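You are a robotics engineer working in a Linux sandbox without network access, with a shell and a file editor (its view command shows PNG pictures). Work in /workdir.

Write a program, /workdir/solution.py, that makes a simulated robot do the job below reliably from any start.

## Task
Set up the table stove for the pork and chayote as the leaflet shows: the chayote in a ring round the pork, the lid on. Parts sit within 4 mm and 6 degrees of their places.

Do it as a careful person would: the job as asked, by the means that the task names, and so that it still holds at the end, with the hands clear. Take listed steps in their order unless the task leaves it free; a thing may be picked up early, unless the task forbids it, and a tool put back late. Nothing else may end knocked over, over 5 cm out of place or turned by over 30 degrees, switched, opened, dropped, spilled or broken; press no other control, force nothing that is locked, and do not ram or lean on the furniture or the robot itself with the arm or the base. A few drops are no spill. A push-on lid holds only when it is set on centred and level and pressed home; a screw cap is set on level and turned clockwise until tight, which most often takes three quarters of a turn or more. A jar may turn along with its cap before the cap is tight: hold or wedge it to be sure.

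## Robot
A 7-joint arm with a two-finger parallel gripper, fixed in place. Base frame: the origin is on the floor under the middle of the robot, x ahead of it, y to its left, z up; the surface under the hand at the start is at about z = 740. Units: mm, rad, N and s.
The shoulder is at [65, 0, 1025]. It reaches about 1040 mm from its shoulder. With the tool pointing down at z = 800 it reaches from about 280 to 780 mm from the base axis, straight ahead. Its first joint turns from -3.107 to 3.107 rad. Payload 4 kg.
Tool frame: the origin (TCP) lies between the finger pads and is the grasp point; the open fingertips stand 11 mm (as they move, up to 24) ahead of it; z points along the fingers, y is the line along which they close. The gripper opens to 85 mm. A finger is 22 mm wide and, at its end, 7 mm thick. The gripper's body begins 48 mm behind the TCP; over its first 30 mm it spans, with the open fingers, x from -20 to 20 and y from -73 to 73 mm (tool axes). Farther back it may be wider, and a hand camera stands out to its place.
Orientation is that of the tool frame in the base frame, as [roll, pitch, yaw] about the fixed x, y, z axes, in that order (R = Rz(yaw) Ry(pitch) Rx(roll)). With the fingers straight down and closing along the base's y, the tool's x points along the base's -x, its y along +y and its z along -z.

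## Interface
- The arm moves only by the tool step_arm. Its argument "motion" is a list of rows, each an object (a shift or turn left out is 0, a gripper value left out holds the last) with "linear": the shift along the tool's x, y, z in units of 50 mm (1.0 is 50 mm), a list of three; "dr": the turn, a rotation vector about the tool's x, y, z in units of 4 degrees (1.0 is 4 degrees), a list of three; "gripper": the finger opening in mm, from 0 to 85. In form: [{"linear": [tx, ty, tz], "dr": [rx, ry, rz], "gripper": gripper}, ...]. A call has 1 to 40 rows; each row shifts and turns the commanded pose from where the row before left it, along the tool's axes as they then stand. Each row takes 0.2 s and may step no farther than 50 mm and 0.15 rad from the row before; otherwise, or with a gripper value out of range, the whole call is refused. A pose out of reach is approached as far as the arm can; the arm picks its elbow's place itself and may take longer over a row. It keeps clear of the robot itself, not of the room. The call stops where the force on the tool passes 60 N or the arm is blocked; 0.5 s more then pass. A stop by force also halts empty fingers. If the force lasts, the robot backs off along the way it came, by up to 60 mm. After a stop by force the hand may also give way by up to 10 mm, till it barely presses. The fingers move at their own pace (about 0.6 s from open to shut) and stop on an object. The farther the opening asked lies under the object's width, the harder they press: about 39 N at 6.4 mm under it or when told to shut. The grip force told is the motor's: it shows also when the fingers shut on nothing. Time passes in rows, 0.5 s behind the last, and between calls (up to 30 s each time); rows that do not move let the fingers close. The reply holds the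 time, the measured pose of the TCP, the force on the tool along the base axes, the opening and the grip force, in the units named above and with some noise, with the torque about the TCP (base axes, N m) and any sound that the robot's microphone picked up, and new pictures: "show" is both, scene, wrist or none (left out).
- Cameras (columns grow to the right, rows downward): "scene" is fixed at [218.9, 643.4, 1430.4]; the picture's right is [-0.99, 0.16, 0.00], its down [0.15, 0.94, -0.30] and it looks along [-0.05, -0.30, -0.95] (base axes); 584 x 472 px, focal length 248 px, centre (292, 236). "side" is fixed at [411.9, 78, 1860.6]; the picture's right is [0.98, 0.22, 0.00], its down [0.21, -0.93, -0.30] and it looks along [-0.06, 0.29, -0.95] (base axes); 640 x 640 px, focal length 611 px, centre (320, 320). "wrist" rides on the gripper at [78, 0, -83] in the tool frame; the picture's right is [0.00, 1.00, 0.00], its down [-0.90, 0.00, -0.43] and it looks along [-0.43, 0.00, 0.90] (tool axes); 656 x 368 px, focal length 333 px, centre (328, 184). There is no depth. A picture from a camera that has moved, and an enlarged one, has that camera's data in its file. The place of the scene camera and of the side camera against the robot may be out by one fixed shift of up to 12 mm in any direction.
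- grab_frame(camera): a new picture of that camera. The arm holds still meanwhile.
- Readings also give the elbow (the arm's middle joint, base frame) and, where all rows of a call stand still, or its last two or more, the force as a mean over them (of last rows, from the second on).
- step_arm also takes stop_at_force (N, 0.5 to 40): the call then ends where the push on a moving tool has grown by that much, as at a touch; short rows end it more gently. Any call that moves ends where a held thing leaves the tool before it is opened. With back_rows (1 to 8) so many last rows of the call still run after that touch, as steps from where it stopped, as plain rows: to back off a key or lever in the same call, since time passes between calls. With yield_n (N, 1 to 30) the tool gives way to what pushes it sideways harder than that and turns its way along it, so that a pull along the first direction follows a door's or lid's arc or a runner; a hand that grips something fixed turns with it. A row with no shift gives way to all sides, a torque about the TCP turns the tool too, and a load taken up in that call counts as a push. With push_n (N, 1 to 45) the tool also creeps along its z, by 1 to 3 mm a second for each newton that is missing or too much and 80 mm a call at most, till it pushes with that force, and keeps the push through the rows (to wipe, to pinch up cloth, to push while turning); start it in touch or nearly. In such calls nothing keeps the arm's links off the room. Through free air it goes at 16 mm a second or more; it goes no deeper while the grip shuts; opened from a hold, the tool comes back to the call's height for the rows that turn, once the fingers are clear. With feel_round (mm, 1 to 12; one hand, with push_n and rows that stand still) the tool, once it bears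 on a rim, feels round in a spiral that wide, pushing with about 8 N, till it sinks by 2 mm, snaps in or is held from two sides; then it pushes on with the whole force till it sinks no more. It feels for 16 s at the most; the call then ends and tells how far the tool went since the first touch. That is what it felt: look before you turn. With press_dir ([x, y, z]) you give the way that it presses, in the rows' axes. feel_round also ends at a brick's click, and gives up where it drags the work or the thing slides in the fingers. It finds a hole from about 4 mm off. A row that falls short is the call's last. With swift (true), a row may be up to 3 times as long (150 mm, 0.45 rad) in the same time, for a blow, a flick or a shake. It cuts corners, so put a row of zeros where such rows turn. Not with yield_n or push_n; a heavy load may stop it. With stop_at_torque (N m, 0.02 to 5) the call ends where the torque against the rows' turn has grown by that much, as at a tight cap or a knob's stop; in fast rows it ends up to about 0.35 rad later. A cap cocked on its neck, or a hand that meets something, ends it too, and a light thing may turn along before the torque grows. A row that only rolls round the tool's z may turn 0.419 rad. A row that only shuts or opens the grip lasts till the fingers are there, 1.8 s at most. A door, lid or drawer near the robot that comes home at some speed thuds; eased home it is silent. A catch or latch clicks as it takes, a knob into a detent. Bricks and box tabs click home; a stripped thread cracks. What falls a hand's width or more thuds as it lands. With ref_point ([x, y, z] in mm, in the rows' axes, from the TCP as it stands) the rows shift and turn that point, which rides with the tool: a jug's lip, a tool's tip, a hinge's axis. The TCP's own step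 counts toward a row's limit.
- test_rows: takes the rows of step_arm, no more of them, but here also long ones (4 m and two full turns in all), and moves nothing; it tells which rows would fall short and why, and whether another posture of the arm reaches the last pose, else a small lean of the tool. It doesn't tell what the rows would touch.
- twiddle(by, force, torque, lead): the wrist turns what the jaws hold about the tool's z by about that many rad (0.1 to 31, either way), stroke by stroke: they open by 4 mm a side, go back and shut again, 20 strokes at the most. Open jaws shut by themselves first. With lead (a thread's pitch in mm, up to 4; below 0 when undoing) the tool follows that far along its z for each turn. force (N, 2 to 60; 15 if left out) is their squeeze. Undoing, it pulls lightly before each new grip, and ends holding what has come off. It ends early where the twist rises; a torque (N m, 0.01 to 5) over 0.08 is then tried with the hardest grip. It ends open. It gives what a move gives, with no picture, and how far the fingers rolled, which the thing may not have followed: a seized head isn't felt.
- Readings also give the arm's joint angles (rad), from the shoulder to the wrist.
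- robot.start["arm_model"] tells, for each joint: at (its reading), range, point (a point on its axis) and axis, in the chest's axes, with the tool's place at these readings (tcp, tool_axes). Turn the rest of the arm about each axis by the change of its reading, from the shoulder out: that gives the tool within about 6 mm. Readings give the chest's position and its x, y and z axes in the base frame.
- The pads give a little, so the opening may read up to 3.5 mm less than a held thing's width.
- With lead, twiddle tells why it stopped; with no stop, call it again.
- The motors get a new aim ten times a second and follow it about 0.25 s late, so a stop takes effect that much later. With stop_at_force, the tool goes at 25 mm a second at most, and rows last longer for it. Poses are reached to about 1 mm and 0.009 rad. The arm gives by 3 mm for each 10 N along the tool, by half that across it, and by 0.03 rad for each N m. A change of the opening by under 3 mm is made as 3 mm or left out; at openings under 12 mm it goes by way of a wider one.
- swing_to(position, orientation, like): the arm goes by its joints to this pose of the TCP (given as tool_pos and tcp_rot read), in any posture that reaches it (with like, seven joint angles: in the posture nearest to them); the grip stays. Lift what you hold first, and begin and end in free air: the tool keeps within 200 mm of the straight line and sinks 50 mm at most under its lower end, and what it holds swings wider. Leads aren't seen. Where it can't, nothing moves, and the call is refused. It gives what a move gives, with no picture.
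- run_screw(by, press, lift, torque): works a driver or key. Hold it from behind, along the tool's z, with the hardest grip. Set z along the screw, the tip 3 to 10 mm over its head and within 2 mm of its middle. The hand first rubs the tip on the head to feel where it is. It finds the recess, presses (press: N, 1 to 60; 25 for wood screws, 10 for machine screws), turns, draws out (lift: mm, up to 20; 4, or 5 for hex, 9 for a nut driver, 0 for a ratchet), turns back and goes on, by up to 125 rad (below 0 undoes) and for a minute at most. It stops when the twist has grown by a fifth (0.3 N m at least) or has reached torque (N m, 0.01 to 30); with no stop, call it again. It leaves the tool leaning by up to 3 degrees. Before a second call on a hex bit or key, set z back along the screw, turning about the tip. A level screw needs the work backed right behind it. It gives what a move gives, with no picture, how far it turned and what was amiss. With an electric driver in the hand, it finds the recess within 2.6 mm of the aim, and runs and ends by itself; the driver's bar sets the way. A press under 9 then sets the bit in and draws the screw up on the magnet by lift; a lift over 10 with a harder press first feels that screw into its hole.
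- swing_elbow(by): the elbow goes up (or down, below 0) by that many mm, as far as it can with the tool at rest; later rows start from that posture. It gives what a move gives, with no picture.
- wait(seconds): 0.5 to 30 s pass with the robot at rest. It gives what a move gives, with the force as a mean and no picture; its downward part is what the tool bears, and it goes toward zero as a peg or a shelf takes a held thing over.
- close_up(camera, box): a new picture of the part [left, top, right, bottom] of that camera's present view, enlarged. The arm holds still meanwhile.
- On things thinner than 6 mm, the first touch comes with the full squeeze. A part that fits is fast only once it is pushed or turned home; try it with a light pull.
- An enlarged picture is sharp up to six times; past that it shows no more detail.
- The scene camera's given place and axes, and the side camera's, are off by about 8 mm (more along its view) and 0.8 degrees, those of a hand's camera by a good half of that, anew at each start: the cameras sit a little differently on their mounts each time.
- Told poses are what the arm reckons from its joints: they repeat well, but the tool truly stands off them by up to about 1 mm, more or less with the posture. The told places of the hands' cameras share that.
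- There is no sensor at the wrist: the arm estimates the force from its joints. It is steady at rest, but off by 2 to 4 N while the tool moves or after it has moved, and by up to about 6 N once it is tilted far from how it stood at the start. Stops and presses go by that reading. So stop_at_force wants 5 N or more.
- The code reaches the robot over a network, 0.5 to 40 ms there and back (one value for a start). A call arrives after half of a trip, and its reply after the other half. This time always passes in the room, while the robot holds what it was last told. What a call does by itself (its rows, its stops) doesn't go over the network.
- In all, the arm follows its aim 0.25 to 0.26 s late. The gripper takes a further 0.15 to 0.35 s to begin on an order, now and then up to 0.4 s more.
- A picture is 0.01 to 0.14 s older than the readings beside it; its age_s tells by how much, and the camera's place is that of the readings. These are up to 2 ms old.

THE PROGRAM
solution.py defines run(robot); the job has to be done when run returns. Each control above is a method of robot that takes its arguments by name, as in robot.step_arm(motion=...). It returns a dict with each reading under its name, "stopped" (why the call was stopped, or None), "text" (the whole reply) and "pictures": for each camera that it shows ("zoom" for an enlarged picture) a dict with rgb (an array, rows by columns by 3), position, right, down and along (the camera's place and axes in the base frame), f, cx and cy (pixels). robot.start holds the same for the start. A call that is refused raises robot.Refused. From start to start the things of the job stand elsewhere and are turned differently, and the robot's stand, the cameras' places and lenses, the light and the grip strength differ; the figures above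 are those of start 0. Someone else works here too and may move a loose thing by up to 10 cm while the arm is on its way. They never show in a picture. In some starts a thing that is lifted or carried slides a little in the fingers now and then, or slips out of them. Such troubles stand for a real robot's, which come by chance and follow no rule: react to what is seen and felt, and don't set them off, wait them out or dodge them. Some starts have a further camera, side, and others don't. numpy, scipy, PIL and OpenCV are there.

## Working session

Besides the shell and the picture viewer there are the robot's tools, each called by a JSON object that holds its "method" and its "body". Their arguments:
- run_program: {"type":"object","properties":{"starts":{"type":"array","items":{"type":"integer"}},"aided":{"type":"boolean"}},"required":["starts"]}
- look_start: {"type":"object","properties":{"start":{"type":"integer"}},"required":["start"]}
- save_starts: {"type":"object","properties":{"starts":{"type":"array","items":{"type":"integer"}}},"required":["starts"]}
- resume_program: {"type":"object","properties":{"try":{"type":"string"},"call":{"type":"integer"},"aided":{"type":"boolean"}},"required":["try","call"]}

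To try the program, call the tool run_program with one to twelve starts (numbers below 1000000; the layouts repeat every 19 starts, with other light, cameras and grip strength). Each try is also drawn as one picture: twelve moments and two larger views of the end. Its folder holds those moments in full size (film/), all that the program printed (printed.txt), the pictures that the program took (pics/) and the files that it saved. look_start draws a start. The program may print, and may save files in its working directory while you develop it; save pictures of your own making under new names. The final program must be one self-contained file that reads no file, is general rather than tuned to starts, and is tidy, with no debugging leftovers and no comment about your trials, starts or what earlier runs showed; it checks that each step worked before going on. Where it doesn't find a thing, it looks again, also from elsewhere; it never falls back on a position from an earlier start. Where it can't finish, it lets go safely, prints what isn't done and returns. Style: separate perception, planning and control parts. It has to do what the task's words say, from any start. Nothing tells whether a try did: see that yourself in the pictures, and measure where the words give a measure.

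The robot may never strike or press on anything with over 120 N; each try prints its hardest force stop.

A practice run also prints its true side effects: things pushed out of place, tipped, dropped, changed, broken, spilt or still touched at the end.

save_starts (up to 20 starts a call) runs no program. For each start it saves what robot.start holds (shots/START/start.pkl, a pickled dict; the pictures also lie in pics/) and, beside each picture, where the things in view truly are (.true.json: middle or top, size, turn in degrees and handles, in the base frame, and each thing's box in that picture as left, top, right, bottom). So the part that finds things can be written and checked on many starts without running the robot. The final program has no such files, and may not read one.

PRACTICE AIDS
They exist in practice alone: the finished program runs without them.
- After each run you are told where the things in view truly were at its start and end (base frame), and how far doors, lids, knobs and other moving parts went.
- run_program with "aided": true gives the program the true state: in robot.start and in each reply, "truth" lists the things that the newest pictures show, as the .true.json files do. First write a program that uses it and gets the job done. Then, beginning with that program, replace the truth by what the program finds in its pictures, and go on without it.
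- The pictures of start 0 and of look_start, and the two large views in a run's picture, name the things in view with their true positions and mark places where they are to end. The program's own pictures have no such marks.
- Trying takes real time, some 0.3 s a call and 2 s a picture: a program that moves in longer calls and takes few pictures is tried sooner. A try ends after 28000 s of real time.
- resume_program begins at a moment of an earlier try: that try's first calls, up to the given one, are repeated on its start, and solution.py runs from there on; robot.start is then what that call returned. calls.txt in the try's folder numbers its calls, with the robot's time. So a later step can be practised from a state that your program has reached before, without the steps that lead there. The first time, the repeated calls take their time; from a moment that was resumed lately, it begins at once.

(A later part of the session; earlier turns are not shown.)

```bash
cd /workdir/dev; cat src/4_planning.py
```

```text
# ======================================================================================
# Planning
# ======================================================================================

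OVERHEAD = TABLE + 290      # the tool clears everything on the table at this height
APPROACH = 55.0             # length of the last, straight stretch to a part
SQUEEZE = 4.3               # how far under its width food is gripped


def wrist(tool):
    """The wrist's place, from the shoulder."""
    return apply(tool, (0, 0, -HAND_LENGTH)) - SHOULDER


def lean_and_yaw(tool):
    """Splits the tool's orientation into a lean (a level rotation vector) and a yaw."""
    axis = np.cross((0, 0, -1), tool[:3, 2])
    lean = axis / max(norm(axis), 1e-9) * (180 - tilt(tool))
    return lean, heading((turn(*-lean) @ tool)[:, 0])


def wrist_twist(tool):
    return wrapped(lean_and_yaw(tool)[1] - heading(wrist(tool)))


def posture(tool):
    """The joint angles that give the pose with the elbow straight up."""
    reach = wrist(tool)
    cosine = (reach @ reach - UPPER_ARM ** 2 - FOREARM ** 2) / (2 * UPPER_ARM * FOREARM)
    bend = np.arccos(np.clip(cosine, -1, 1))
    rise = np.arctan2(FOREARM * np.sin(bend), UPPER_ARM + FOREARM * np.cos(bend))
    shoulder, elbow = np.degrees([np.arctan2(norm(reach[:2]), reach[2]) - rise, bend])
    hand = inv(turn(z=heading(reach)) @ turn(y=shoulder + elbow)) @ tool
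    roll = heading(hand[:, 2])
    last = inv(turn(z=roll) @ turn(y=tilt(hand))) @ hand
    return np.array([heading(reach), shoulder, 0, elbow, -roll, tilt(hand), -heading(-last[:, 0])])


def strain(tool):
    """0 for an easy pose, more towards the arm's limits, infinite beyond them."""
    reach = norm(wrist(tool))
    if not 256 < reach < 727 or norm(wrist(tool)[:2]) < 180:
        return np.inf
    joints = posture(tool)
    twist = max(abs(wrist_twist(tool)), abs(wrist_twist(tool) + wrapped(joints[6] - wrist_twist(tool))))
    if twist > 167 or joints[5] > 112:
        return np.inf
    return (3 * ramp(reach, 705, 727) + 2 * ramp(reach, 285, 256) + 2 * ramp(twist, 140, 167)
            + 3 * ramp(abs(joints[4]), 60, 120) + twist / 400)


def way(start, end, pace, swivel, twist=0.0):
    """Poses along the straight line, turning the way round that keeps the last joint in range."""
    (lean0, yaw0), (lean1, _) = lean_and_yaw(start), lean_and_yaw(end)
    twist0 = twist + wrapped(wrist_twist(start) - twist)
    yaw = wrist_twist(end) - twist0 + wrapped(heading(wrist(end)) - heading(wrist(start)))
    line = end[:3, 3] - start[:3, 3]
    n = int(np.ceil(max(1, norm(line) / pace, (abs(yaw) + norm(lean1 - lean0)) / swivel)))
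    return [shift(*start[:3, 3] + t * line) @ turn(*lean0 + t * (lean1 - lean0))
            @ turn(z=yaw0 + t * yaw) @ DOWN for t in np.arange(1, n + 1) / n]


def raised(tool, height):
    """The pose at that height or above, drawn in towards the robot as far as its reach asks."""
    tool = shift(z=max(0.0, height - tool[2, 3])) @ tool
    reach = wrist(tool)
    level = norm(reach[:2])
    excess = max(0.0, level - np.sqrt(724 ** 2 - reach[2] ** 2))
    return shift(*-excess * reach[:2] / level) @ tool


def viewpoint(target, beyond, left, yaw=0.0, height=OVERHEAD):
    """The tool's pose for a view of the target, as near as the arm allows to the one asked.

    The camera stands beyond and left of the target by those angles, as seen from the robot.
    """
    outward = turn(z=heading(target - SHOULDER))
    for change in sorted(range(-48, 49, 4), key=abs):
        lean = outward @ turn(-left, beyond + change)
        tool = lean @ turn(z=yaw) @ DOWN @ turn(y=17)
        offset = apply(tool, CAMERA[:3, 3])
        distance = (height + offset[2] - target[2]) / lean[2, 2]
        tool = shift(*target + distance * lean[:3, 2] - offset) @ tool
        if strain(tool) < 3:
            return tool
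    return None


class Scene:
    """What is known to be on the table."""

    def __init__(self):
        self.things = []
        self.level_spots = []       # where parts lay level before they were taken

    def all(self, *kinds):
        return [thing for thing in self.things if thing.kind in kinds]

    def others(self, thing):
        return [other for other in self.things if other is not thing]

    def lacks(self, kind):
        return len(self.all(kind)) < len(dict(STEPS)[kind])

    @property
    def stove(self):
        return self.all(STOVE)[0]

    @property
    def table(self):
        return self.stove.origin[2]

    def obstacles(self, thing):
        """Points on all other things, and on a slope behind the stove that shields the leaflet."""
        slope = [(x, 105 + 0.45 * z, min(z, 255)) for x in range(-270, 271, 12) for z in range(0, 520, 12)]
        return np.vstack([apply(self.stove.pose, slope)]
                         + [apply(other.pose, other.kind.cloud) for other in self.others(thing)])

    def could_lie_at(self, spot):
        x, y, z = apply(inv(self.stove.pose), spot)
        borne = z < 40 or any(thing.distance(spot) < 30 for thing in self.things)
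        return borne and (y < 150 or abs(x) > 330) and norm(spot[:2] - SHOULDER[:2]) < 900


@dataclass(eq=False)
class Grasp:
    pose: np.ndarray    # the tool in the part's frame
    width: float
    opening: float
    closing: float
    cost: float

    @property
    def release(self):
        return self.width + (5.5 if self.width > 20 else 10)


def rigid_grasps(seats, width, openings, pitches=(0, 6, 12, 18, 25, 33)):
    """Each seat is a cost and a frame at the fingertips, with y along the closing line."""
    grasps = []
    for (cost, seat), flip, pitch in product(seats, (0, 180), {*pitches, *-np.array(pitches)}):
        corner_dip = 11 * np.sin(np.radians(abs(pitch)))
        pose = seat @ upright(0, 0, corner_dip, flip) @ DOWN @ turn(y=pitch) @ shift(z=-fingertip(width))
        looks_away = pose[:3, 0] @ seat[:3, 3] > 30
        grasps += [Grasp(pose, width, opening, 0, cost + abs(pitch) / 8 + 2 * k + looks_away)
                   for k, opening in enumerate(openings)]
    return grasps


def food_grasps(kind, middle, closings, depths):
    """Grasps from all round; each closing line is a cost, a yaw and a roll."""
    skin, grasps = kind.body.surface(0.8), []
    for (cost, yaw, roll), flip, pitch, (k, depth) in product(
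            closings, (0, 180), (-7, 7, *range(-165, 181, 15)), enumerate(depths)):
        tips = upright(*middle, yaw) @ turn(x=roll) @ turn(z=flip) @ DOWN @ turn(y=pitch) @ shift(z=depth)
        x, y, z = apply(inv(tips), skin).T
        between = y[(abs(x) < 11) & (z < 0)]
        width = np.ptp(between)
        pose = tips @ shift(0, between.min() + width / 2, -fingertip(width))
        closing = width - SQUEEZE - 0.4 * ramp(abs(pitch), 7, 30)
        grasps += [Grasp(pose, width, width + spare, closing, cost + min(abs(pitch), 60) / 8 + k + tight)
                   for spare, tight in ((11, 0), (6, 1.5))]
    return grasps


@lru_cache(maxsize=None)
def grasps_of(kind):
    if kind is CARTRIDGE:
        seats = [(abs(y - 12) / 8 + abs(roll) / 10, shift(y=y) @ turn(y=roll) @ upright(0, 0, -4.5, 90))
                 for y in (12, -2, 28) for roll in (0, -15, 15, -30, 30)]
        return rigid_grasps(seats, 66.6, (85, 75))
    if kind is COVER:
        return rigid_grasps([(0, upright(19, 0, 52.5, 90))], 14, (38,))
    if kind is SUPPORT:
        return rigid_grasps([(0, turn(z=a) @ shift(53, 0, 18)) for a in range(45, 360, 90)], 5.8, (28,))
    if kind is BURNER:
        seats = [(z / 3, upright(0, 0, z, a)) for z in (3, 6) for a in range(0, 180, 20)]
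        return rigid_grasps(seats, 55, (72, 63))
    if kind is LID:
        return rigid_grasps([(0, upright(0, 0, 35, a)) for a in range(0, 180, 20)], 35.5, (55,))
    if kind is PAN:
        seats = [(abs(a) / 25, turn(z=a) @ shift(0, -104, 34) @ turn(x=9))
                 for a in range(-165, 181, 15) if abs(a) >= 30]
        grasps = rigid_grasps(seats, 3.5, (26,))
        for grasp in grasps:
            grasp.cost += 2 * (grasp.pose[1, 0] > 0)        # the camera would miss the handle
        return grasps
    if kind is CHAYOTE:
        return food_grasps(kind, (-1, 0, -2), [(0, -4, -5), (0.2, -4, 0), (5, 92, 0)], (2.5, -1))
    return food_grasps(kind, (0, 0, 0), [(0, 95.5, 0), (3, 0, 0)], (5, 2, -1))


@dataclass
class Plan:
    thing: Thing
    grasp: Grasp
    goals: list
    take: np.ndarray    # the tool at the part
    put: np.ndarray     # the tool at the goal
    retreat: float      # how far the hand comes and goes along its fingers at the part
    cost: float


def corridor(tool, length):
    """How a held part leaves a place: straight up, then back along the fingers."""
    lifted = shift(z=22) @ tool
    return [lifted, raised(lifted @ shift(z=22 - length), 0)]


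def crowding(poses, gap, obstacles):
    """0 if the hand has room at all the poses, more where it is tight, infinite if it collides."""
    room = np.inf
    for pose in poses:
        local = apply(inv(pose), obstacles)
        local = local[(abs(local[:, 0]) < 125) & (abs(local[:, 1]) < 90) & (local[:, 2] < 35)]
        room = min(room, fingers(round(gap)).distance(local).min(initial=room),
                   PALM.distance(local[local[:, 2] < -45]).min(initial=np.inf) - 4)
        if room < 0.3:
            return np.inf
    return 8 * ramp(room, 5, 0) ** 2


def taking_cost(scene, thing, grasp, obstacles):
    """The cost of reaching the part with a grasp, and the length of the straight way in."""
    take = thing.pose @ grasp.pose
    hand = np.vstack([fingers(round(gap)).corners for gap in (grasp.width, grasp.opening)] + [PALM.corners])
    lowest = apply(take, hand)[:, 2].min()
    if lowest < min(thing.kind.bottom(thing.pose), scene.table + BOARD) + 1.5:
        return np.inf, APPROACH
    cost = 6 * ramp(lowest, scene.table + BOARD + 2, scene.table + BOARD - 3)
    cost += sum(8 * ramp(apart(grasp.pose, failed.pose)[1], 50, 0) for failed in thing.failed_grasps)
    for retreat in (APPROACH, 3 * APPROACH):
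        way_in = [take @ shift(z=-back) for back in np.linspace(0, retreat, 5)]
        if strain(way_in[-1]) == np.inf:
            break
        above = [raised(way_in[-1], way_in[-1][2, 3] + up) for up in (35, 70, 110)]
        tight = crowding(way_in + corridor(take, retreat) + above, grasp.opening, obstacles)
        if tight < np.inf:
            return cost + tight, retreat
    return np.inf, APPROACH


def putting_strain(put):
    lean = 180 - tilt(put)
    return np.inf if lean > 58 else max(strain(put), strain(put @ shift(z=-APPROACH))) + lean / 10


def putting_cost(put, grasp, obstacles):
    poses = [put @ shift(z=-back) for back in (0, 12, 30, APPROACH)] + corridor(put, APPROACH)
    return crowding(poses, grasp.release, obstacles)


def nearby(points, pose):
    return points[norm(points[:, :2] - pose[:2, 3], axis=1) < 330]


def plan_transfer(scene, thing, goals):
    """The cheapest way to bring the part to one of the goals, each a cost and a pose; or None."""
    obstacles, options = scene.obstacles(thing), []
    for grasp in grasps_of(thing.kind):
        cost = grasp.cost + putting_strain(thing.pose @ grasp.pose)
        if cost < np.inf:
            options += [(cost + extra + putting_strain(goal @ grasp.pose), grasp, goal) for extra, goal in goals]
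    around, takings, best = nearby(obstacles, thing.pose), {}, None
    for cost, grasp, goal in sorted(options, key=lambda option: option[0]):
        limit = best.cost if best else np.inf
        if cost >= limit:
            break
        if grasp not in takings:
            takings[grasp] = taking_cost(scene, thing, grasp, around)
        cost, put = cost + takings[grasp][0], goal @ grasp.pose
        hand = np.vstack([fingers(round(grasp.width)).corners, PALM.corners])
        if cost < limit and apply(put, hand)[:, 2].min() > thing.kind.bottom(goal) + 1:
            cost += putting_cost(put, grasp, nearby(obstacles, goal))
            if cost < limit:
                best = Plan(thing, grasp, goals, thing.pose @ grasp.pose, put, takings[grasp][1], cost)
    return best


def plan_put(scene, thing, hold, grasp, goals, planned):
    """The tool's pose near the planned one for the part as it really sits in the hand; or None."""
    obstacles, best, least = nearby(scene.obstacles(thing), planned), None, np.inf
    for cost, goal in goals:
        put = goal @ inv(hold)
        angle = apart(put, planned)[1]
        if angle < 30:
            cost += putting_strain(put) + putting_cost(put, grasp, obstacles) + angle / 20
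            if cost < least:
                best, least = put, cost
    return best


def carrying_way(scene, thing, hold, start, end):
    """Up, across and down, just high enough for the hand and its load to clear everything."""
    def cells(points):
        return tuple(np.clip(points[:, :2] / 10 + 150, 0, 299).astype(int).T)

    obstacles, heights = scene.obstacles(thing), np.full((300, 300), scene.table + 2 * BOARD)
    np.maximum.at(heights, cells(obstacles), obstacles[:, 2])
    heights = ndimage.maximum_filter(heights, 5) + 20
    load = np.vstack([apply(hold, thing.kind.cloud[::15]), fingers(85).corners, PALM.corners])
    lowest = max(start[2, 3], end[2, 3])
    for height in np.arange(lowest, max(lowest, OVERHEAD) + 70, 12):
        ends = raised(start, height), raised(end, height)
        swept = np.vstack([apply(pose, load) for pose in way(*ends, 25, 6, wrist_twist(start))])
        if (swept[:, 2] > heights[cells(swept)]).all():
            break
    return [*ends, end]


def equivalent_goals(kind, goal):
    """Ways to set a part down that end at the goal: turned if it is symmetric, leaning if food."""
    if kind.soft:
        foot, floor = shift(z=kind.bottom(np.eye(4))), kind.bottom(goal)
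        leans = product((0, -3, -6, -9, -12, 3, 6), (0, -4, 4, -8, 8))
        return [(np.hypot(x, y) / 3, kind.resting(goal @ foot @ turn(x, y) @ inv(foot), floor))
                for x, y in leans]
    if kind.spin_axis == 1:
        return [(0, goal @ turn(y=roll)) for roll in (0, -15, 15, -30, 30)]
    return [(0, goal @ turn(z=yaw)) for yaw in np.arange(0, 360, max(kind.period, 15))]


def staging_goals(scene, thing):
    """Poses on free, level spots, from which the part is easier to take or lies more upright."""
    kind, others = thing.kind, scene.others(thing)
    extent = norm(kind.body.corners, axis=1).max()

    def merit(spot):
        room = min(other.distance(spot + (0, 0, z)) for other in others for z in (10, 150))
        return min(room - extent, 70) - abs(norm(spot[:2] - SHOULDER[:2]) - 450) / 20 if room > extent + 15 else -np.inf

    spots = [spot for spot in sorted(scene.level_spots, key=merit)[-2:] if merit(spot) > -np.inf]
    rolls = [0] + [sign * roll for roll in (20, 45, 70, 90) for sign in (-1, 1)
                   if kind.soft and roll < tilt(thing.pose) - 30]
    return [(abs(roll) / 4, kind.resting(upright(*spot, yaw) @ turn(x=roll), spot[2] + 1))
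            for spot, yaw, roll in product(spots, range(0, 360, 30), rolls)]


def misfit(thing, goal):
    """Distance and angle of a part from its goal, leaving out what its symmetry hides."""
    kind, change = thing.kind, inv(goal) @ thing.pose
    if kind.spin_axis is not None:
        angle = np.degrees(np.arccos(min(1, change[kind.spin_axis, kind.spin_axis])))
    else:
        angle = min(apart(change, turn(z=yaw))[1] for yaw in np.arange(0, 360, kind.period))
    return norm(change[:3, 3]), angle
```

```bash
cd /workdir/dev; cat src/5_control.py
```

```text
# ======================================================================================
# Control
# ======================================================================================

class Blocked(Exception):
    """The arm did not get where it was sent."""


class Slipped(Exception):
    """The held part left the fingers."""


class Moved(Exception):
    """The part is no longer where it was measured."""


class Unfinished(Exception):
    """The job cannot go on."""


class Arm:
    def __init__(self, robot):
        self.robot = robot
        self.holding = False
        self._read(robot.start)

    def _read(self, reply):
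        self.pose = frame(Rotation.from_euler("xyz", reply["tcp_rot"]).as_matrix(), reply["tool_pos"])
        self.gap, self.squeeze = reply["finger_gap"], reply["gripper_force"]
        self.joints, self.elbow = np.degrees(reply["joint angles"]), np.array(reply["elbow"])
        self.stopped = reply["stopped"] or ""

    def _rows(self, goals, pace):
        rows, here, twist = [], self.pose, self.joints[6]
        for goal in goals:
            for pose in way(here, goal, pace, min(8.0, pace / 5), twist):
                step = step_between(here, pose)
                rows.append({"linear": list(step[:3] / 50), "dr": list(step[3:] / 4)})
                here = pose
            rows.append({"linear": [0, 0, 0]})
            twist = wrist_twist(goal)
        return rows

    def _run(self, rows, **options):
        for first in range(0, len(rows), 40):
            self._read(self.robot.step_arm(motion=rows[first:first + 40], **options))
            if self.holding and ("left the tool" in self.stopped or not self.feels_part()):
                self.holding = False
                raise Slipped
            if self.stopped:
                return

    def feels_part(self):
        return self.gap > 1.2 and self.squeeze > 1.0

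    def is_at(self, goal, distance=4.0):
        off, angle = apart(self.pose, goal)
        return off < distance and angle < 2.5

    def move(self, *goals, pace=45.0):
        """Through free air; the pace is the length of a row."""
        self._run(self._rows(goals, pace))
        if not self.is_at(goals[-1]):
            raise Blocked

    def travel(self, goal):
        """High over everything, by way of the joints where the straight way falls short."""
        try:
            self.move(goal)
        except Blocked:
            self.swing(goal)
        elbow_aside = apply(turn(z=-heading(wrist(goal))), self.elbow - SHOULDER)[1]
        if abs(elbow_aside) > 150 or abs(self.joints[2]) > 70:
            self.swing(goal)

    def swing(self, goal):
        """To the pose, with the elbow straight up."""
        angles = Rotation.from_matrix(goal[:3, :3]).as_euler("xyz")
        with suppress(self.robot.Refused):
            self._read(self.robot.swing_to(position=list(goal[:3, 3]), orientation=list(angles),
                                           like=list(np.radians(posture(goal)))))
        if not self.is_at(goal):
            raise Blocked

    def creep(self, goal, force=7.0, pace=4.0):
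        """Slowly, till there or in touch; tells whether it got there.

        The force reading is rough, so a stop counts only if a second go gains no ground.
        """
        for _ in range(6):
            before = apart(self.pose, goal)[0]
            self._run(self._rows([goal], pace), stop_at_force=force)
            if not self.stopped or self.is_at(goal, 1.0):
                return self.is_at(goal)
            if before - apart(self.pose, goal)[0] < 1.0:
                break
        return False

    def close(self, gap):
        self._run([{"gripper": float(gap)}])
        if self.gap > gap + 1 and self.squeeze < 3:
            self._run([{"linear": [0, 0, 0]}] * 3)
        self.holding = self.feels_part()

    def open(self, gap):
        self.holding = False
        for _ in range(2):
            if abs(self.gap - gap) > 1.5:
                self._run([{"gripper": float(gap)}])

    def picture(self, window=None):
        """The hand camera's picture, or an enlarged window of it."""
        if window is None:
            return self.robot.grab_frame(camera="wrist")["pictures"]["wrist"]
        return self.robot.close_up(camera="wrist", box=window)["pictures"]["zoom"]


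class Eyes:
    """Moves the hand camera about and keeps the scene up to date."""
    CLOSE_VIEWS = ((0, 28), (-30, 0), (0, -28))
    WIDE_VIEWS = ((5, 16), (-22, 0), (5, -16))
    TURNED_VIEWS = ((-25, 10, 150), (0, 22, 90), (12, 0, 0), (-25, 0, 0), (0, -22, -90), (-25, -10, -150))

    def __init__(self, arm, scene):
        self.arm, self.scene, self.calibration = arm, scene, Calibration()

    def snap(self, target=None, radius=None):
        """A view from where the hand is, enlarged round the target if there is one."""
        window = None
        if radius is not None:
            whole = self.arm.robot.start["pictures"]["wrist"]
            size = np.array(np.shape(whole["rgb"])[1::-1])
            local = apply(inv(self.arm.pose @ CAMERA), target)
            half = size / 2 * np.clip(2 * radius * whole["f"] / local[2] / size[1], 1 / 6, 1)
            middle = np.clip(local[:2] / local[2] * whole["f"] + size / 2, half, size - half)
            window = [int(edge) for edge in (*middle - half, *middle + half)]
        return View(self.arm.picture(window), self.arm.pose, self.arm.gap, self.calibration)

    def views(self, target, slants, radius=None, height=OVERHEAD):
        poses = [viewpoint(target, *slant, height=height) for slant in slants]
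        poses = [pose for pose in poses if pose is not None]
        if poses and apart(self.arm.pose, poses[-1]) < apart(self.arm.pose, poses[0]):
            poses.reverse()
        views = []
        for pose in poses:
            try:
                self.arm.travel(pose)
            except Blocked:
                continue
            views.append(self.snap(target, radius))
        return views

    def close_views(self, target, radius, others):
        """Three views, each from nearer the robot or from steeper above where something hides it."""
        def hidden(slant):
            tool = viewpoint(target, *slant)
            if tool is None:
                return np.inf
            eye, spots = (tool @ CAMERA)[:3, 3], target + circle(18, 0, sides=8)
            return sum(t.kind.body.hides(apply(inv(t.pose), spots), apply(inv(t.pose), eye), 0).sum()
                       for t in others if not t.kind.soft)

        slants = [min(((beyond, left), (beyond - 15, left), (beyond - 25, left / 2), (beyond + 15, left),
                       (beyond + 15, left / 2), (beyond + 20, 0)), key=hidden)
                  for beyond, left in self.CLOSE_VIEWS]
        return self.views(target, slants, radius, max(OVERHEAD, target[2] + 1.6 * radius))

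    def sweep(self, offset=0.0):
        """Views of all that the arm can reach."""
        places = [(620, a) for a in range(-50, 101, 25)] + [(370, a) for a in range(85, -56, -35)]
        views = []
        for radius, angle in places:
            target = apply(upright(*SHOULDER[:2], TABLE, angle + offset), (radius, 0, 0))
            views += self.views(target, [(-10 if radius > 500 else 5, 0)], height=TABLE + 400)
        return views

    def survey(self):
        """Finds the stove, calibrates the camera on it, and finds the parts round it."""
        for offset in (0, 12):
            views = self.sweep(offset)
            self.calibration.balance(views)
            if self._calibrate(find_part(STOVE, views, SHOULDER, 900, [TABLE], [])):
                break
        else:
            raise Unfinished("the stove was not found")
        for kind in (PAN, COVER, LID, SUPPORT, CARTRIDGE, BURNER, CHAYOTE, PORK):
            self._discover(kind, views, self.scene.stove.origin, 750, [self.scene.table + BOARD])
            if self.scene.lacks(kind):
                self.search(kind)

    def _calibrate(self, pose):
        if pose is None:
            return False
        views, share = self.views(apply(pose, (-20, 0, 70)), self.TURNED_VIEWS), 0.0
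        for _ in range(2):
            pose, _ = best_fit(STOVE, [pose] + [pose @ t for t in STOVE.lookalikes], views, [])
            if pose is None:
                return False
            level = upright(*pose[:2, 3], TABLE, heading(pose[:, 0]))
            pose, share = fit(STOVE, level, views, FAR + NEAR, [], (20, 20, 3, 0.01, 0.01, 20), True)
        if share > STOVE.fair_fit:
            self.scene.things.append(Thing(STOVE, pose, placed=True))
        return share > STOVE.fair_fit

    def _discover(self, kind, views, middle, radius, floors):
        """Adds the missing parts of a kind that wide views show."""
        if not kind.soft:
            pose = find_part(kind, views, middle, radius, floors, self.scene.things)
            if pose is not None:
                self.scene.things.append(Thing(kind, pose))
            return
        tried = []
        for floor in floors:
            for spot in food_spots(kind, views, middle, radius, floor):
                known = tried + [piece.origin for piece in self.scene.all(kind)]
                if (self.scene.lacks(kind) and self.scene.could_lie_at(spot)
                        and all(norm(spot[:2] - other[:2]) > 22 for other in known)):
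                    tried.append(spot)
                    self.inspect_food(spot)

    def search(self, kind, near=None):
        """Looks for missing parts: where one was last, then everywhere."""
        floors = self.scene.table + np.array([BOARD, 80, 117] + [165] * (kind is LID))
        if near is not None:
            target = np.r_[near[:2], self.scene.table + 40]
            views = self.views(target, self.WIDE_VIEWS, height=TABLE + (320 if kind.soft else 400))
            self._discover(kind, views, target, 330, floors)
        if self.scene.lacks(kind):
            self._discover(kind, self.sweep(12), self.scene.stove.origin, 750, floors)

    def inspect(self, thing):
        """Measures a part closely; forgets it, and returns False, if it is not there."""
        if thing.kind.soft:
            self.inspect_food(thing.origin)
            return thing in self.scene.things
        kind, others, corners = thing.kind, self.scene.others(thing), thing.corners
        middle = (corners.min(0) + corners.max(0)) / 2
        radius = max(norm(corners - middle, axis=1).max() + 20, 100 * thing.placed)
        views = self.close_views(middle, radius, others)
        pose, share = best_fit(kind, [thing.pose] + [thing.pose @ t for t in kind.lookalikes], views, others)
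        if pose is not None:
            pose, share = levelled(kind, *fit(kind, pose, views, NEAR, others), views, others)
        if share < kind.fair_fit:
            self.scene.things.remove(thing)
            return False
        thing.pose = pose
        return True

    def inspect_food(self, middle, radius=60):
        """Measures all food round a point, afresh where a piece has moved."""
        scene = self.scene
        views = self.close_views(middle, radius + 20, scene.things)
        for piece in scene.all(CHAYOTE, PORK):
            if norm(piece.origin[:2] - middle[:2]) < radius:
                kind, others = piece.kind, scene.others(piece)
                pose, share = levelled(kind, *fit(kind, piece.pose, views, NEAR, others), views, others)
                if share < 0.72:
                    pose, share = max((pose, share), find_food(kind, views, piece.origin, others),
                                      key=lambda result: result[1])
                if share < kind.fair_fit or colour_share(kind, pose, views) < 0.4:
                    scene.things.remove(piece)
                piece.pose = pose
        for kind in (CHAYOTE, PORK):
            for spot in food_spots(kind, views, middle, 2 * radius, middle[2] - 12):
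                if (scene.lacks(kind) and norm(spot[:2] - middle[:2]) < radius
                        and all(piece.distance(spot) > 4 for piece in scene.all(kind))):
                    pose, share = find_food(kind, views, spot, scene.things)
                    if share > kind.fair_fit:
                        scene.things.append(Thing(kind, pose))

    def inspect_stove(self):
        """Measures the stove again, and moves what is on it along."""
        stove, aboard = self.scene.stove, [thing for thing in self.scene.things if thing.placed]
        views = self.views(stove.origin + (0, 0, 60), self.WIDE_VIEWS, height=TABLE + 400)
        best, best_share = None, 0.8 * STOVE.fair_fit
        for guess in [stove.pose] + rough_poses(STOVE, views, stove.origin, 300, self.scene.table):
            moved = guess @ inv(stove.pose)
            load = [Thing(thing.kind, moved @ thing.pose) for thing in aboard if thing is not stove]
            pose, share = fit(STOVE, guess, views, FAR, load, (20, 20, 0.01, 0.01, 0.01, 20))
            if share > best_share and apart(pose, stove.pose)[1] < 45:
                best, best_share = pose @ inv(stove.pose), share
        if best is None:
            raise Unfinished("the stove was not found again")
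        for thing in aboard:
            thing.pose = best @ thing.pose

    def glance(self, thing, view):
        """The part's pose by one view from close by, or None if it is not about where expected."""
        pose, share = fit(thing.kind, thing.pose, [view], (5, 3) + NEAR, self.scene.others(thing),
                          (3, 3, 2, 3, 3, 6))
        return pose if share > 0.6 * thing.kind.fair_fit else None


class Hand:
    """Carries out a planned transfer, checking each stage."""

    def __init__(self, arm, eyes, scene):
        self.arm, self.eyes, self.scene = arm, eyes, scene

    def transfer(self, plan):
        """Tells whether the part was set down at the goal; if not, it is back where it lay."""
        thing, source = plan.thing, plan.thing.pose
        seen = self._pick(plan)
        hold, bias = inv(self.arm.pose) @ source, inv(seen) @ source
        take = self.arm.pose
        self._carry(thing, hold, take, plan.put, plan.retreat, APPROACH)

        thing.pose = self.arm.pose @ hold
        view = self.eyes.snap()
        seen = self.eyes.glance(thing, view)
        if seen is not None:
            hold = inv(self.arm.pose) @ seen @ bias
            put = plan_put(self.scene, thing, hold, plan.grasp, plan.goals, plan.put)
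            if put is not None and self._pan_stands(thing, view) and self._set_down(thing, put):
                thing.pose = self.arm.pose @ hold
                self._release(plan.grasp, APPROACH)
                return True

        self._carry(thing, hold, None, take, APPROACH, plan.retreat)
        self.arm.creep(corridor(take, plan.retreat)[0])
        self.arm.creep(take)
        thing.pose = source
        self._release(plan.grasp, plan.retreat)
        return False

    def _pick(self, plan):
        """Grips the part, and returns its pose as the camera saw it between the fingers."""
        arm, thing, grasp = self.arm, plan.thing, plan.grasp
        before = plan.take @ shift(z=-plan.retreat)
        arm.travel(raised(before, OVERHEAD))
        arm.open(grasp.opening)
        arm.move(before, plan.take @ shift(z=-APPROACH), pace=30)
        self._confirm(thing)
        if not arm.creep(plan.take) and not arm.is_at(plan.take, 1.5):
            thing.failed_grasps.append(grasp)
            raise Blocked
        seen = self._confirm(thing)
        arm.close(grasp.closing)
        if not arm.holding or abs(arm.gap - grasp.width) > 5:
            thing.failed_grasps.append(grasp)
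            arm.open(grasp.opening)
            raise Blocked
        return seen

    def _confirm(self, thing):
        view = self.eyes.snap()
        seen = self.eyes.glance(thing, view)
        if seen is None:
            raise Moved
        drift = apply(inv(view.camera) @ seen @ inv(thing.pose), self.arm.pose[:3, 3]) \
            - apply(inv(view.camera), self.arm.pose[:3, 3])
        if norm(drift * (1, 1, 0.4)) > 3:
            raise Moved
        return seen

    def _carry(self, thing, hold, take, put, way_out, way_in):
        if take is not None:
            self.arm.move(*corridor(take, way_out), pace=12)
        self.arm.move(*carrying_way(self.scene, thing, hold, self.arm.pose, corridor(put, way_in)[-1]),
                      pace=25)

    def _pan_stands(self, thing, view):
        """Before food or the lid goes down: whether the pan below is still where it was."""
        pans = [pan for pan in self.scene.all(PAN)
                if pan is not thing and norm(pan.origin[:2] - thing.origin[:2]) < 100]
        sightings = [(pan, self.eyes.glance(pan, view)) for pan in pans]
        return all(seen is not None and norm(seen[:2, 3] - pan.origin[:2]) < 6 for pan, seen in sightings)

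    def _set_down(self, thing, put):
        """Food goes down to its height; a rigid part till it sits, feeling about if it catches."""
        arm = self.arm
        arm.creep(corridor(put, APPROACH)[0])
        if thing.kind.soft:
            return arm.creep(put) or arm.is_at(put, 3.0)
        for offset in np.vstack([(0, 0, 0), circle(1.5, 0, sides=5), circle(3, 0, sides=8)]):
            spot = shift(*offset) @ put
            if offset.any():
                arm.move(shift(z=4) @ arm.pose, raised(spot, arm.pose[2, 3] + 4), pace=4)
            touched = not arm.creep(shift(z=-7) @ spot, force=8, pace=2.5)
            height = arm.pose[2, 3] - put[2, 3]
            if height < 2.8:
                return touched or height > -4.5
        return False

    def _release(self, grasp, retreat):
        self.arm.open(grasp.release)
        self.withdraw(retreat)

    def withdraw(self, retreat=APPROACH):
        """Backs out along the fingers, then up."""
        arm = self.arm
        if arm.pose[2, 3] < OVERHEAD - 10:
            with suppress(Blocked):
                arm.move(arm.pose @ shift(z=-retreat), pace=12)
            with suppress(Blocked):
                arm.move(raised(arm.pose, OVERHEAD), pace=35)

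    def let_go(self):
        """Lowers what is held till it touches something, opens and backs out."""
        arm = self.arm
        if arm.holding:
            with suppress(Slipped):
                arm.creep(shift(z=TABLE + 25 - arm.pose[2, 3]) @ arm.pose, force=6)
            arm.open(min(85, arm.gap + 10))
        self.withdraw()
```

```bash
cd /workdir/dev; cat src/6_job.py; cat build.py logwrap.py trace.py off.py
```

```text
# ======================================================================================
# Job
# ======================================================================================

AIM, LIMIT = (2.6, 4.0), (3.8, 5.7)     # distance and angle: worth another go, and still right
PAN_AIM = (2.2, 1.6)                    # the food's places hang on the pan's


class Job:
    def __init__(self, robot):
        self.arm, self.scene = Arm(robot), Scene()
        self.eyes = Eyes(self.arm, self.scene)
        self.hand = Hand(self.arm, self.eyes, self.scene)
        self.to_do = [kind for kind, _ in STEPS]

    def run(self):
        ahead = apply(upright(*SHOULDER[:2], TABLE, heading(wrist(self.arm.pose))), (600, 0, 0))
        with suppress(Blocked):
            self.arm.swing(viewpoint(ahead, 0, 0, height=TABLE + 380))
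        self.eyes.survey()
        for kind, places in STEPS:
            if kind is PAN:
                self._clear_food_from_hob()
            self._fill(kind, places)
            self.to_do.remove(kind)

    def _goal(self, kind, place):
        """A place in the base frame; in the pan, halfway between the pan's and the stove's."""
        base = self.scene.stove.pose
        if kind.soft or kind is LID:
            pan = base @ PAN_PLACE
            base = nudged(pan, step_between(pan, self.scene.all(PAN)[0].pose) * (0.5, 0.5, 0, 0, 0, 0.5))
            base = base @ inv(PAN_PLACE)
        return base @ place

    def _occupant(self, kind, place, limits):
        for thing in self.scene.all(kind):
            if np.all(np.less(misfit(thing, self._goal(kind, place)), limits)):
                return thing
        return None

    def _fill(self, kind, places):
        """Works on a step of the leaflet till each of its places is measured to be right."""
        aim, goes = PAN_AIM if kind is PAN else AIM, [0] * len(places)
        for rounds_left in reversed(range(10 + 3 * len(places))):
            occupants = [self._occupant(kind, place, aim if n < 3 and rounds_left else LIMIT)
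                         for place, n in zip(places, goes)]
            if all(occupants):
                return
            if rounds_left:
                k = occupants.index(None)
                nearly = self._occupant(kind, places[k], LIMIT)
                free = [nearly] if nearly else [t for t in self.scene.all(kind) if t not in occupants]
                if not free:
                    self.eyes.search(kind)
                    if all(thing in occupants for thing in self.scene.all(kind)):
                        raise Unfinished(f"a {kind.name} was not found")
                elif self._bring(free, self._goal(kind, places[k]), not nearly) or nearly:
                    goes[k] += 1
        raise Unfinished(f"a {kind.name} would not go into its place")

    def _bring(self, things, goal, may_stage):
        """Moves the handiest of the parts to the goal, or else to where it is handier."""
        goals = equivalent_goals(things[0].kind, goal)
        thing = self._handiest(things, goals)
        if not self._inspect(thing):
            return False
        plan = plan_transfer(self.scene, thing, goals)
        if plan:
            return self._execute(plan, True)
        if may_stage:
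            self._stage(thing)
        return False

    def _handiest(self, things, goals):
        hob = apply(self.scene.stove.pose, (HOB, 0, PAN_FLOOR))
        things = [thing for thing in things if norm(thing.origin - hob) < 105] or things
        best, least = things[0], np.inf
        for thing in sorted(things, key=lambda t: tilt(t.pose) // 5) if len(things) > 1 else ():
            plan = plan_transfer(self.scene, thing, goals)
            if plan and plan.cost < least:
                best, least = thing, plan.cost
            if least < 6:
                break
        return best

    def _stage(self, thing):
        """Sets the part, or food that is in its way, down on a free spot."""
        neighbours = [piece for piece in self.scene.all(CHAYOTE, PORK)
                      if piece is not thing and thing.distance(piece.origin) < 45]
        for mover in [thing] + sorted(neighbours, key=lambda piece: thing.distance(piece.origin)):
            plan = plan_transfer(self.scene, mover, staging_goals(self.scene, mover))
            if plan:
                self._execute(plan, False)
                return

    def _clear_food_from_hob(self):
        """Moves food aside that the hand could not reach once the pan is on."""
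        pan = Thing(PAN, self.scene.stove.pose @ PAN_PLACE)
        later = Scene()
        for piece in self.scene.all(CHAYOTE, PORK):
            later.things = [thing for thing in self.scene.things if thing.kind is not PAN] + [pan]
            later.level_spots = self.scene.level_spots
            goals = equivalent_goals(piece.kind, later.stove.pose @ dict(STEPS)[piece.kind][0])
            if (piece in later.things and pan.distance(piece.origin + (0, 0, 140)) < 70
                    and not plan_transfer(later, piece, goals) and self._inspect(piece)):
                plan = plan_transfer(self.scene, piece, staging_goals(later, piece))
                if plan:
                    self._execute(plan, False)

    def _inspect(self, thing):
        """Measures a part; if it is gone, looks for it and returns False."""
        last_seen = thing.origin
        if self.eyes.inspect(thing):
            return True
        if self.scene.lacks(thing.kind):
            self.eyes.search(thing.kind, last_seen)
        return False

    def _execute(self, plan, onto_stove):
        """Runs a transfer and measures what came of it; tells whether the part was set down."""
        thing, source, was_loose = plan.thing, plan.thing.pose, not plan.thing.placed
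        try:
            done = self.hand.transfer(plan)
        except Slipped:
            last_seen = self.arm.pose[:3, 3]
            self.arm.open(plan.grasp.opening)
            self.hand.withdraw()
            self.scene.things.remove(thing)
            self.eyes.search(thing.kind, last_seen)
            return False
        except (Blocked, Moved):
            self.hand.let_go()
            return False
        if not done:
            self.eyes.inspect_stove()
            return False
        height = thing.kind.bottom(source)
        if was_loose and tilt(source) < 1 and abs(height - self.scene.table - BOARD) < 2.5 \
                and thing.kind not in (CARTRIDGE, COVER):
            self.scene.level_spots.append(np.r_[source[:2, 3], self.scene.table + BOARD])
        thing.placed = onto_stove
        if onto_stove and thing.kind.soft:
            self.eyes.inspect_food(apply(self.scene.stove.pose, (HOB, 0, PAN_FLOOR + 12)), 90)
        elif onto_stove:
            self._inspect(thing)
        return True


def run(robot):
    job = Job(robot)
    try:
        job.run()
    except (Unfinished, Blocked, robot.Refused) as reason:
        job.hand.let_go()
        print(f"Not done: {', '.join(kind.name for kind in job.to_do)} ({reason}).")
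    else:
        print("The stove is set up; each part was measured in its place.")
"""build.py [dev files...]: concatenates src/* (+ dev wrappers) into solution.py"""
import sys,glob
s=''.join(open(f).read() for f in sorted(glob.glob('/workdir/dev/src/*.py')))
open('/workdir/dev/sol.py','w').write(s)
for f in sys.argv[1:]: s+='\n\n'+open('/workdir/dev/'+f).read()
open('/workdir/solution.py','w').write(s)
# ---- dev logging
import pickle, time, sys, io, traceback
LOG=[]; TAG=['start']; TRUTH=[None]
class Spy:
    def __init__(s,r): s._r=r; s.Refused=r.Refused; s.start=r.start; s.last=r.start; s._log('start',{},r.start)
    def _log(s,n,kw,o):
        if 'tool_pos' in o: s.last=o
        if o.get('truth'): TRUTH[0]=o['truth']
        e={k:v for k,v in o.items() if k!='pictures'}; e['tag']=TAG[0]; e['call']=n
        e['kw']={k:(len(v) if k=='motion' else v) for k,v in kw.items()}
        e['tool']=frame(Rotation.from_euler('xyz',s.last['tcp_rot']).as_matrix(),s.last['tool_pos']); e['gap']=s.last['finger_gap']
        e['pictures']={k:dict(v,rgb=cv2.imencode('.png',v['rgb'])[1]) for k,v in (o.get('pictures') or {}).items() if k in('wrist','zoom')}
        LOG.append(e)
    def __getattr__(s,n):
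        def f(**kw):
            try: o=getattr(s._r,n)(**kw)
            except s.Refused as e: print('REFUSED',n,e); raise
            s._log(n,kw,o); return o
        return f
def logged(fn):
    def run(robot):
        out=sys.stdout; sys.stdout=open('dev.txt','w',buffering=1)
        try: fn(Spy(robot))
        except Exception: print(traceback.format_exc()); raise
        finally: pickle.dump(LOG,open('log.pkl','wb')); sys.stdout.close(); sys.stdout=out
    return run
# ---- dev trace
np.set_printoptions(suppress=True,precision=1,linewidth=200)
KN={'table stove':(STOVE,(0,-7,44)),'gas cartridge':(CARTRIDGE,(0,0,0)),'cartridge cover':(COVER,(0,0,32)),'stove pan support':(SUPPORT,(0,0,21)),'brass burner head':(BURNER,(0,0,8)),'small deep pan':(PAN,(0,-67.5,31)),'raw chayote piece':(CHAYOTE,(0,0,0)),'pork collar piece':(PORK,(0,0,0))}
def terr(kind,pose):
    truth=TRUTH[0] or []
    c=[(norm(apply(pose,KN[t['name']][1])-t['centre']),i) for i,t in enumerate(truth) if t['name'] in KN and KN[t['name']][0] is kind]
    if not c: return ''
    t=truth[min(c)[1]]; d=apply(pose,KN[t['name']][1])-t['centre']; p=kind.period
    return 'ERR %s yaw %.1f tilt %.0f/%d'%(d.round(1),(heading(pose[:,0])-t['yaw']+p/2)%p-p/2,tilt(pose),t['tilt'])
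def ps(p): return 'None' if p is None else '%s y%.1f t%.1f'%(p[:3,3].round(1),heading(p[:,0]),tilt(p))
def say(*a): print('#%d'%(len(LOG)-1),*a)
LAST={}; JOB=[None]
def hook(owner,name,after=None,before=None,tag=False):
    f=owner[name] if isinstance(owner,dict) else getattr(owner,name)
    def g(*a,**k):
        old=TAG[0]
        if tag: TAG[0]=name
        if before: before(*a,**k)
        t0=time.process_time()
        try: r=f(*a,**k)
        except Exception as e:
            if tag: say('!!',name,'raised',repr(e),LOG[-1].get('stopped'),LOG[-1].get('finger_gap'),LOG[-1].get('gripper_force'))
            raise
        finally: TAG[0]=old
        LAST['cpu']=time.process_time()-t0
        if after: after(r,*a,**k)
        return r
    if isinstance(owner,dict): owner[name]=g
    else: setattr(owner,name,g)
def keep(): LOG[-1]['scene']=[(t.kind.name,t.pose,t.placed) for t in JOB[0].scene.things]; LOG[-1]['cal']=(JOB[0].eyes.calibration.seat,JOB[0].eyes.calibration.gains); LOG[-1]['spots']=list(JOB[0].scene.level_spots)
G=globals()
hook(G,'fit',lambda r,*a,**k:LAST.update(share=r[1],pose=r[0]))
hook(G,'levelled',lambda r,*a,**k:(LAST.update(share=r[1]),LAST.setdefault('shares',[]).append(int(100*r[1]))))
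hook(G,'find_food',lambda r,kind,*a:(say('  find_food',kind.name,'%.2f'%r[1],ps(r[0]),terr(kind,r[0]) if r[0] is not None else ''),LAST.update(shares=LAST.pop('s0'))),lambda *a:LAST.update(s0=list(LAST.get('shares',[]))))
hook(G,'best_fit',lambda r,*a:LAST.update(best=r[1]))
hook(G,'find_part',lambda r,kind,*a:say('  find_part',kind.name,'%.2f'%LAST['best'],ps(r),terr(kind,r) if r is not None else ''))
hook(G,'plan_transfer',lambda r,sc,t,g:say('  NOPLAN',t.kind.name,ps(t.pose),len(g),'%.1fs'%LAST['cpu']) if r is None else None,lambda *a:keep())
hook(G,'plan_put',lambda r,sc,t,hold,g,goals,pl:say('  put change',None if r is None else step_between(pl,r),'hold',terr(t.kind,JOB[0].arm.pose@hold)))
hook(Job,'run',None,lambda j:JOB.__setitem__(0,j))
hook(Eyes,'_calibrate',lambda r,e,p:say('calibrate',r,'%.2f'%LAST['share'],step_between(Calibration().seat,e.calibration.seat).round(2).tolist(),ps(LAST['pose']),terr(STOVE,LAST['pose'])),tag=True)
hook(Eyes,'sweep',tag=True)
hook(Eyes,'search',None,lambda e,k,near=None:(keep(),say('!! search',k.name,near)),tag=True)
hook(Eyes,'inspect_stove',lambda r,e:say('!! stove',ps(e.scene.stove.pose)),tag=True)
hook(Eyes,'inspect',lambda r,e,t:say(' inspect' if r else '!! inspect LOST',t.kind.name,LAST['shares'],ps(t.pose),terr(t.kind,t.pose)),lambda *a:(keep(),LAST.update(shares=[])),tag=True)
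hook(Eyes,'inspect_food',None,lambda *a:(keep(),LAST.update(shares=[])),tag=True)
hook(Eyes,'glance',lambda r,e,t,v:say('  glance',t.kind.name[:7],'%.2f'%LAST['share'],step_between(t.pose,LAST['pose'])),lambda *a:keep())
hook(Arm,'close',lambda r,a,g:say('  close %.1f ->'%g,a.gap,a.squeeze))
hook(Hand,'_set_down',lambda r,h,t,put:say('  set_down' if r else '!! set_down FAILED',h.arm.pose[:3,3]-put[:3,3],h.arm.gap,h.arm.squeeze,LOG[-1]['ft_force']))
hook(Hand,'transfer',lambda r,h,p:None if r else say('!! put back'),lambda h,p:say('TRANSFER',p.thing.kind.name,'cost %.1f/%.1f w %.1f open %.0f lean %.0f/%.0f reach %.0f/%.0f'%(p.cost,p.grasp.cost,p.grasp.width,p.grasp.opening,180-tilt(p.take),180-tilt(p.put),norm(wrist(p.take)),norm(wrist(p.put))),p.grasp.pose[:3,3],p.retreat),tag=True)
def _done(r,j,p,on):
    if r and on: say(' => misfit %.1f %.1f'%misfit(p.thing,p.goals[0][1]),(inv(p.goals[0][1])@p.thing.pose)[:3,3],terr(p.thing.kind,p.thing.pose),LAST['shares'],'' if p.thing in j.scene.things else '!! LOST')
hook(Job,'_execute',_done)
_run=run
@logged
def run(robot):
    _run(robot); j=JOB[0]; keep()
    say('END t',robot.last['t'],'cpu %.0f'%time.process_time(),'pics',sum(len(e['pictures']) for e in LOG))
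"""offline helpers"""
import glob,time,pickle
from sol import *
from mont import mont
np.set_printoptions(suppress=True,precision=1,linewidth=190)
KN={'table stove':(STOVE,(0,-7,44)),'gas cartridge':(CARTRIDGE,(0,0,0)),'cartridge cover':(COVER,(0,0,32)),'stove pan support':(SUPPORT,(0,0,21)),'brass burner head':(BURNER,(0,0,8)),'small deep pan':(PAN,(0,-67.5,31)),'raw chayote piece':(CHAYOTE,(0,0,0)),'pork collar piece':(PORK,(0,0,0))}
def terr(kind,pose,truth):
    c=[(norm(apply(pose,KN[t['name']][1])-t['centre']),i) for i,t in enumerate(truth) if t['name'] in KN and KN[t['name']][0] is kind]
    if not c: return 'no truth'
    t=truth[min(c)[1]]; d=apply(pose,KN[t['name']][1])-t['centre']; p=kind.period
    return 'd=%s yaw %.1f tilt %.0f/%d'%(d.round(1),(heading(pose[:,0])-t['yaw']+p/2)%p-p/2,tilt(pose),t['tilt'])
def load(pat):
    L=pickle.load(open(sorted(glob.glob(f'/workdir/runs/{pat}'))[-1]+'/log.pkl','rb')); cal=Calibration(); V=[]
    for n,e in enumerate(L):
        for k,p in e['pictures'].items():
            v=View(dict(p,rgb=cv2.imdecode(p['rgb'],1)),e['tool'],e['gap'],cal); v.tag=e['tag']; v.n=n; v.e=e; V.append(v)
    return L,V,cal
def draw(v,items,crop=None):
    im=v.rgb[...,::-1].copy(); s=1; lo=np.zeros(2)
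    if crop:
        u=v.project(apply(items[0][1],items[0][0].body.corners)); u=np.clip(u,0,v.size); lo=u.min(0)-15; s=crop/((u.max(0)+15-lo).max())
        im=cv2.warpAffine(im,np.array([[s,0,-lo[0]*s],[0,s,-lo[1]*s]]),(crop,crop),flags=cv2.INTER_CUBIC)
    for kind,pose in items:
        eye=apply(inv(pose),v.eye); P,_=kind.outline.facing(eye); P=P[~kind.body.hides(P,eye,-.6)]
        for p in (v.project(apply(pose,P))-lo)*s:
            if abs(p).max()<5000: cv2.circle(im,(int(round(p[0])),int(round(p[1]))),1 if crop else 0,(0,0,255),-1)
    return im
```

```bash
cd /workdir/dev; python build.py logwrap.py trace.py; cd ..; python -c "import solution"
```

```text
(no output)
```

{"method": "run_program", "body": {"starts": [1], "aided": true}}

```text
start 1: the program ran to its end; ended at 951 s after 519 calls; force stops 0; side effects: none; picture: runs/013_start1/film.png
truly, at the start (base frame, mm): table stove middle [544.0, 230.0, 784.0], turned -89.0 degrees; gas cartridge middle [352.0, 468.0, 783.0], turned -90.0 degrees; cartridge cover middle [418.0, -306.0, 782.0], turned 101.0 degrees; stove pan support middle [361.0, -65.0, 771.0], turned -90.0 degrees; brass burner head middle [609.0, -289.0, 758.0], turned -19.0 degrees; small deep pan middle [470.0, 616.0, 781.0], turned -90.0 degrees; raw chayote piece middle [376.0, 328.0, 764.0], turned 0.0 degrees; raw chayote piece middle [312.0, 328.0, 764.0], turned 8.0 degrees; raw chayote piece middle [376.0, 279.0, 764.0], turned -8.0 degrees; raw chayote piece middle [312.0, 279.0, 764.0], turned 0.0 degrees; raw chayote piece middle [376.0, 230.0, 764.0], turned 8.0 degrees; raw chayote piece middle [312.0, 230.0, 764.0], turned -8.0 degrees; raw chayote piece middle [376.0, 181.0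, 764.0], turned 0.0 degrees; raw chayote piece middle [312.0, 181.0, 764.0], turned 8.0 degrees; pork collar piece middle [307.0, 78.0, 759.0], turned 46.0 degrees; pork collar piece middle [312.0, 132.0, 759.0], turned 0.0 degrees
truly, at the end (base frame, mm): table stove middle [544.0, 230.0, 784.0], turned -89.0 degrees; gas cartridge middle [552.0, 135.0, 785.0], turned -89.0 degrees; cartridge cover middle [553.0, 137.0, 806.0], turned -89.0 degrees; stove pan support middle [550.0, 281.0, 831.0], turned -89.0 degrees; brass burner head middle [551.0, 279.0, 828.0], turned 9.0 degrees; small deep pan middle [470.0, 616.0, 781.0], turned -90.0 degrees; raw chayote piece middle [376.0, 328.0, 764.0], turned 0.0 degrees; raw chayote piece middle [312.0, 328.0, 764.0], turned 8.0 degrees; raw chayote piece middle [376.0, 279.0, 764.0], turned -8.0 degrees; raw chayote piece middle [312.0, 279.0, 764.0], turned 0.0 degrees; raw chayote piece middle [376.0, 230.0, 764.0], turned 8.0 degrees; raw chayote piece middle [312.0, 230.0, 764.0], turned -8.0 degrees; raw chayote piece middle [376.0, 181.0, 764.0], turned 0.0 degrees; raw chayote piece middle [312.0, 181.0, 764.0], turned 8.0 degrees; pork collar piece middle [307.0, 78.0, 759.0], turned 46.0 degrees; pork collar piece middle [312.0, 132.0, 759.0], turned 0.0 degrees
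```

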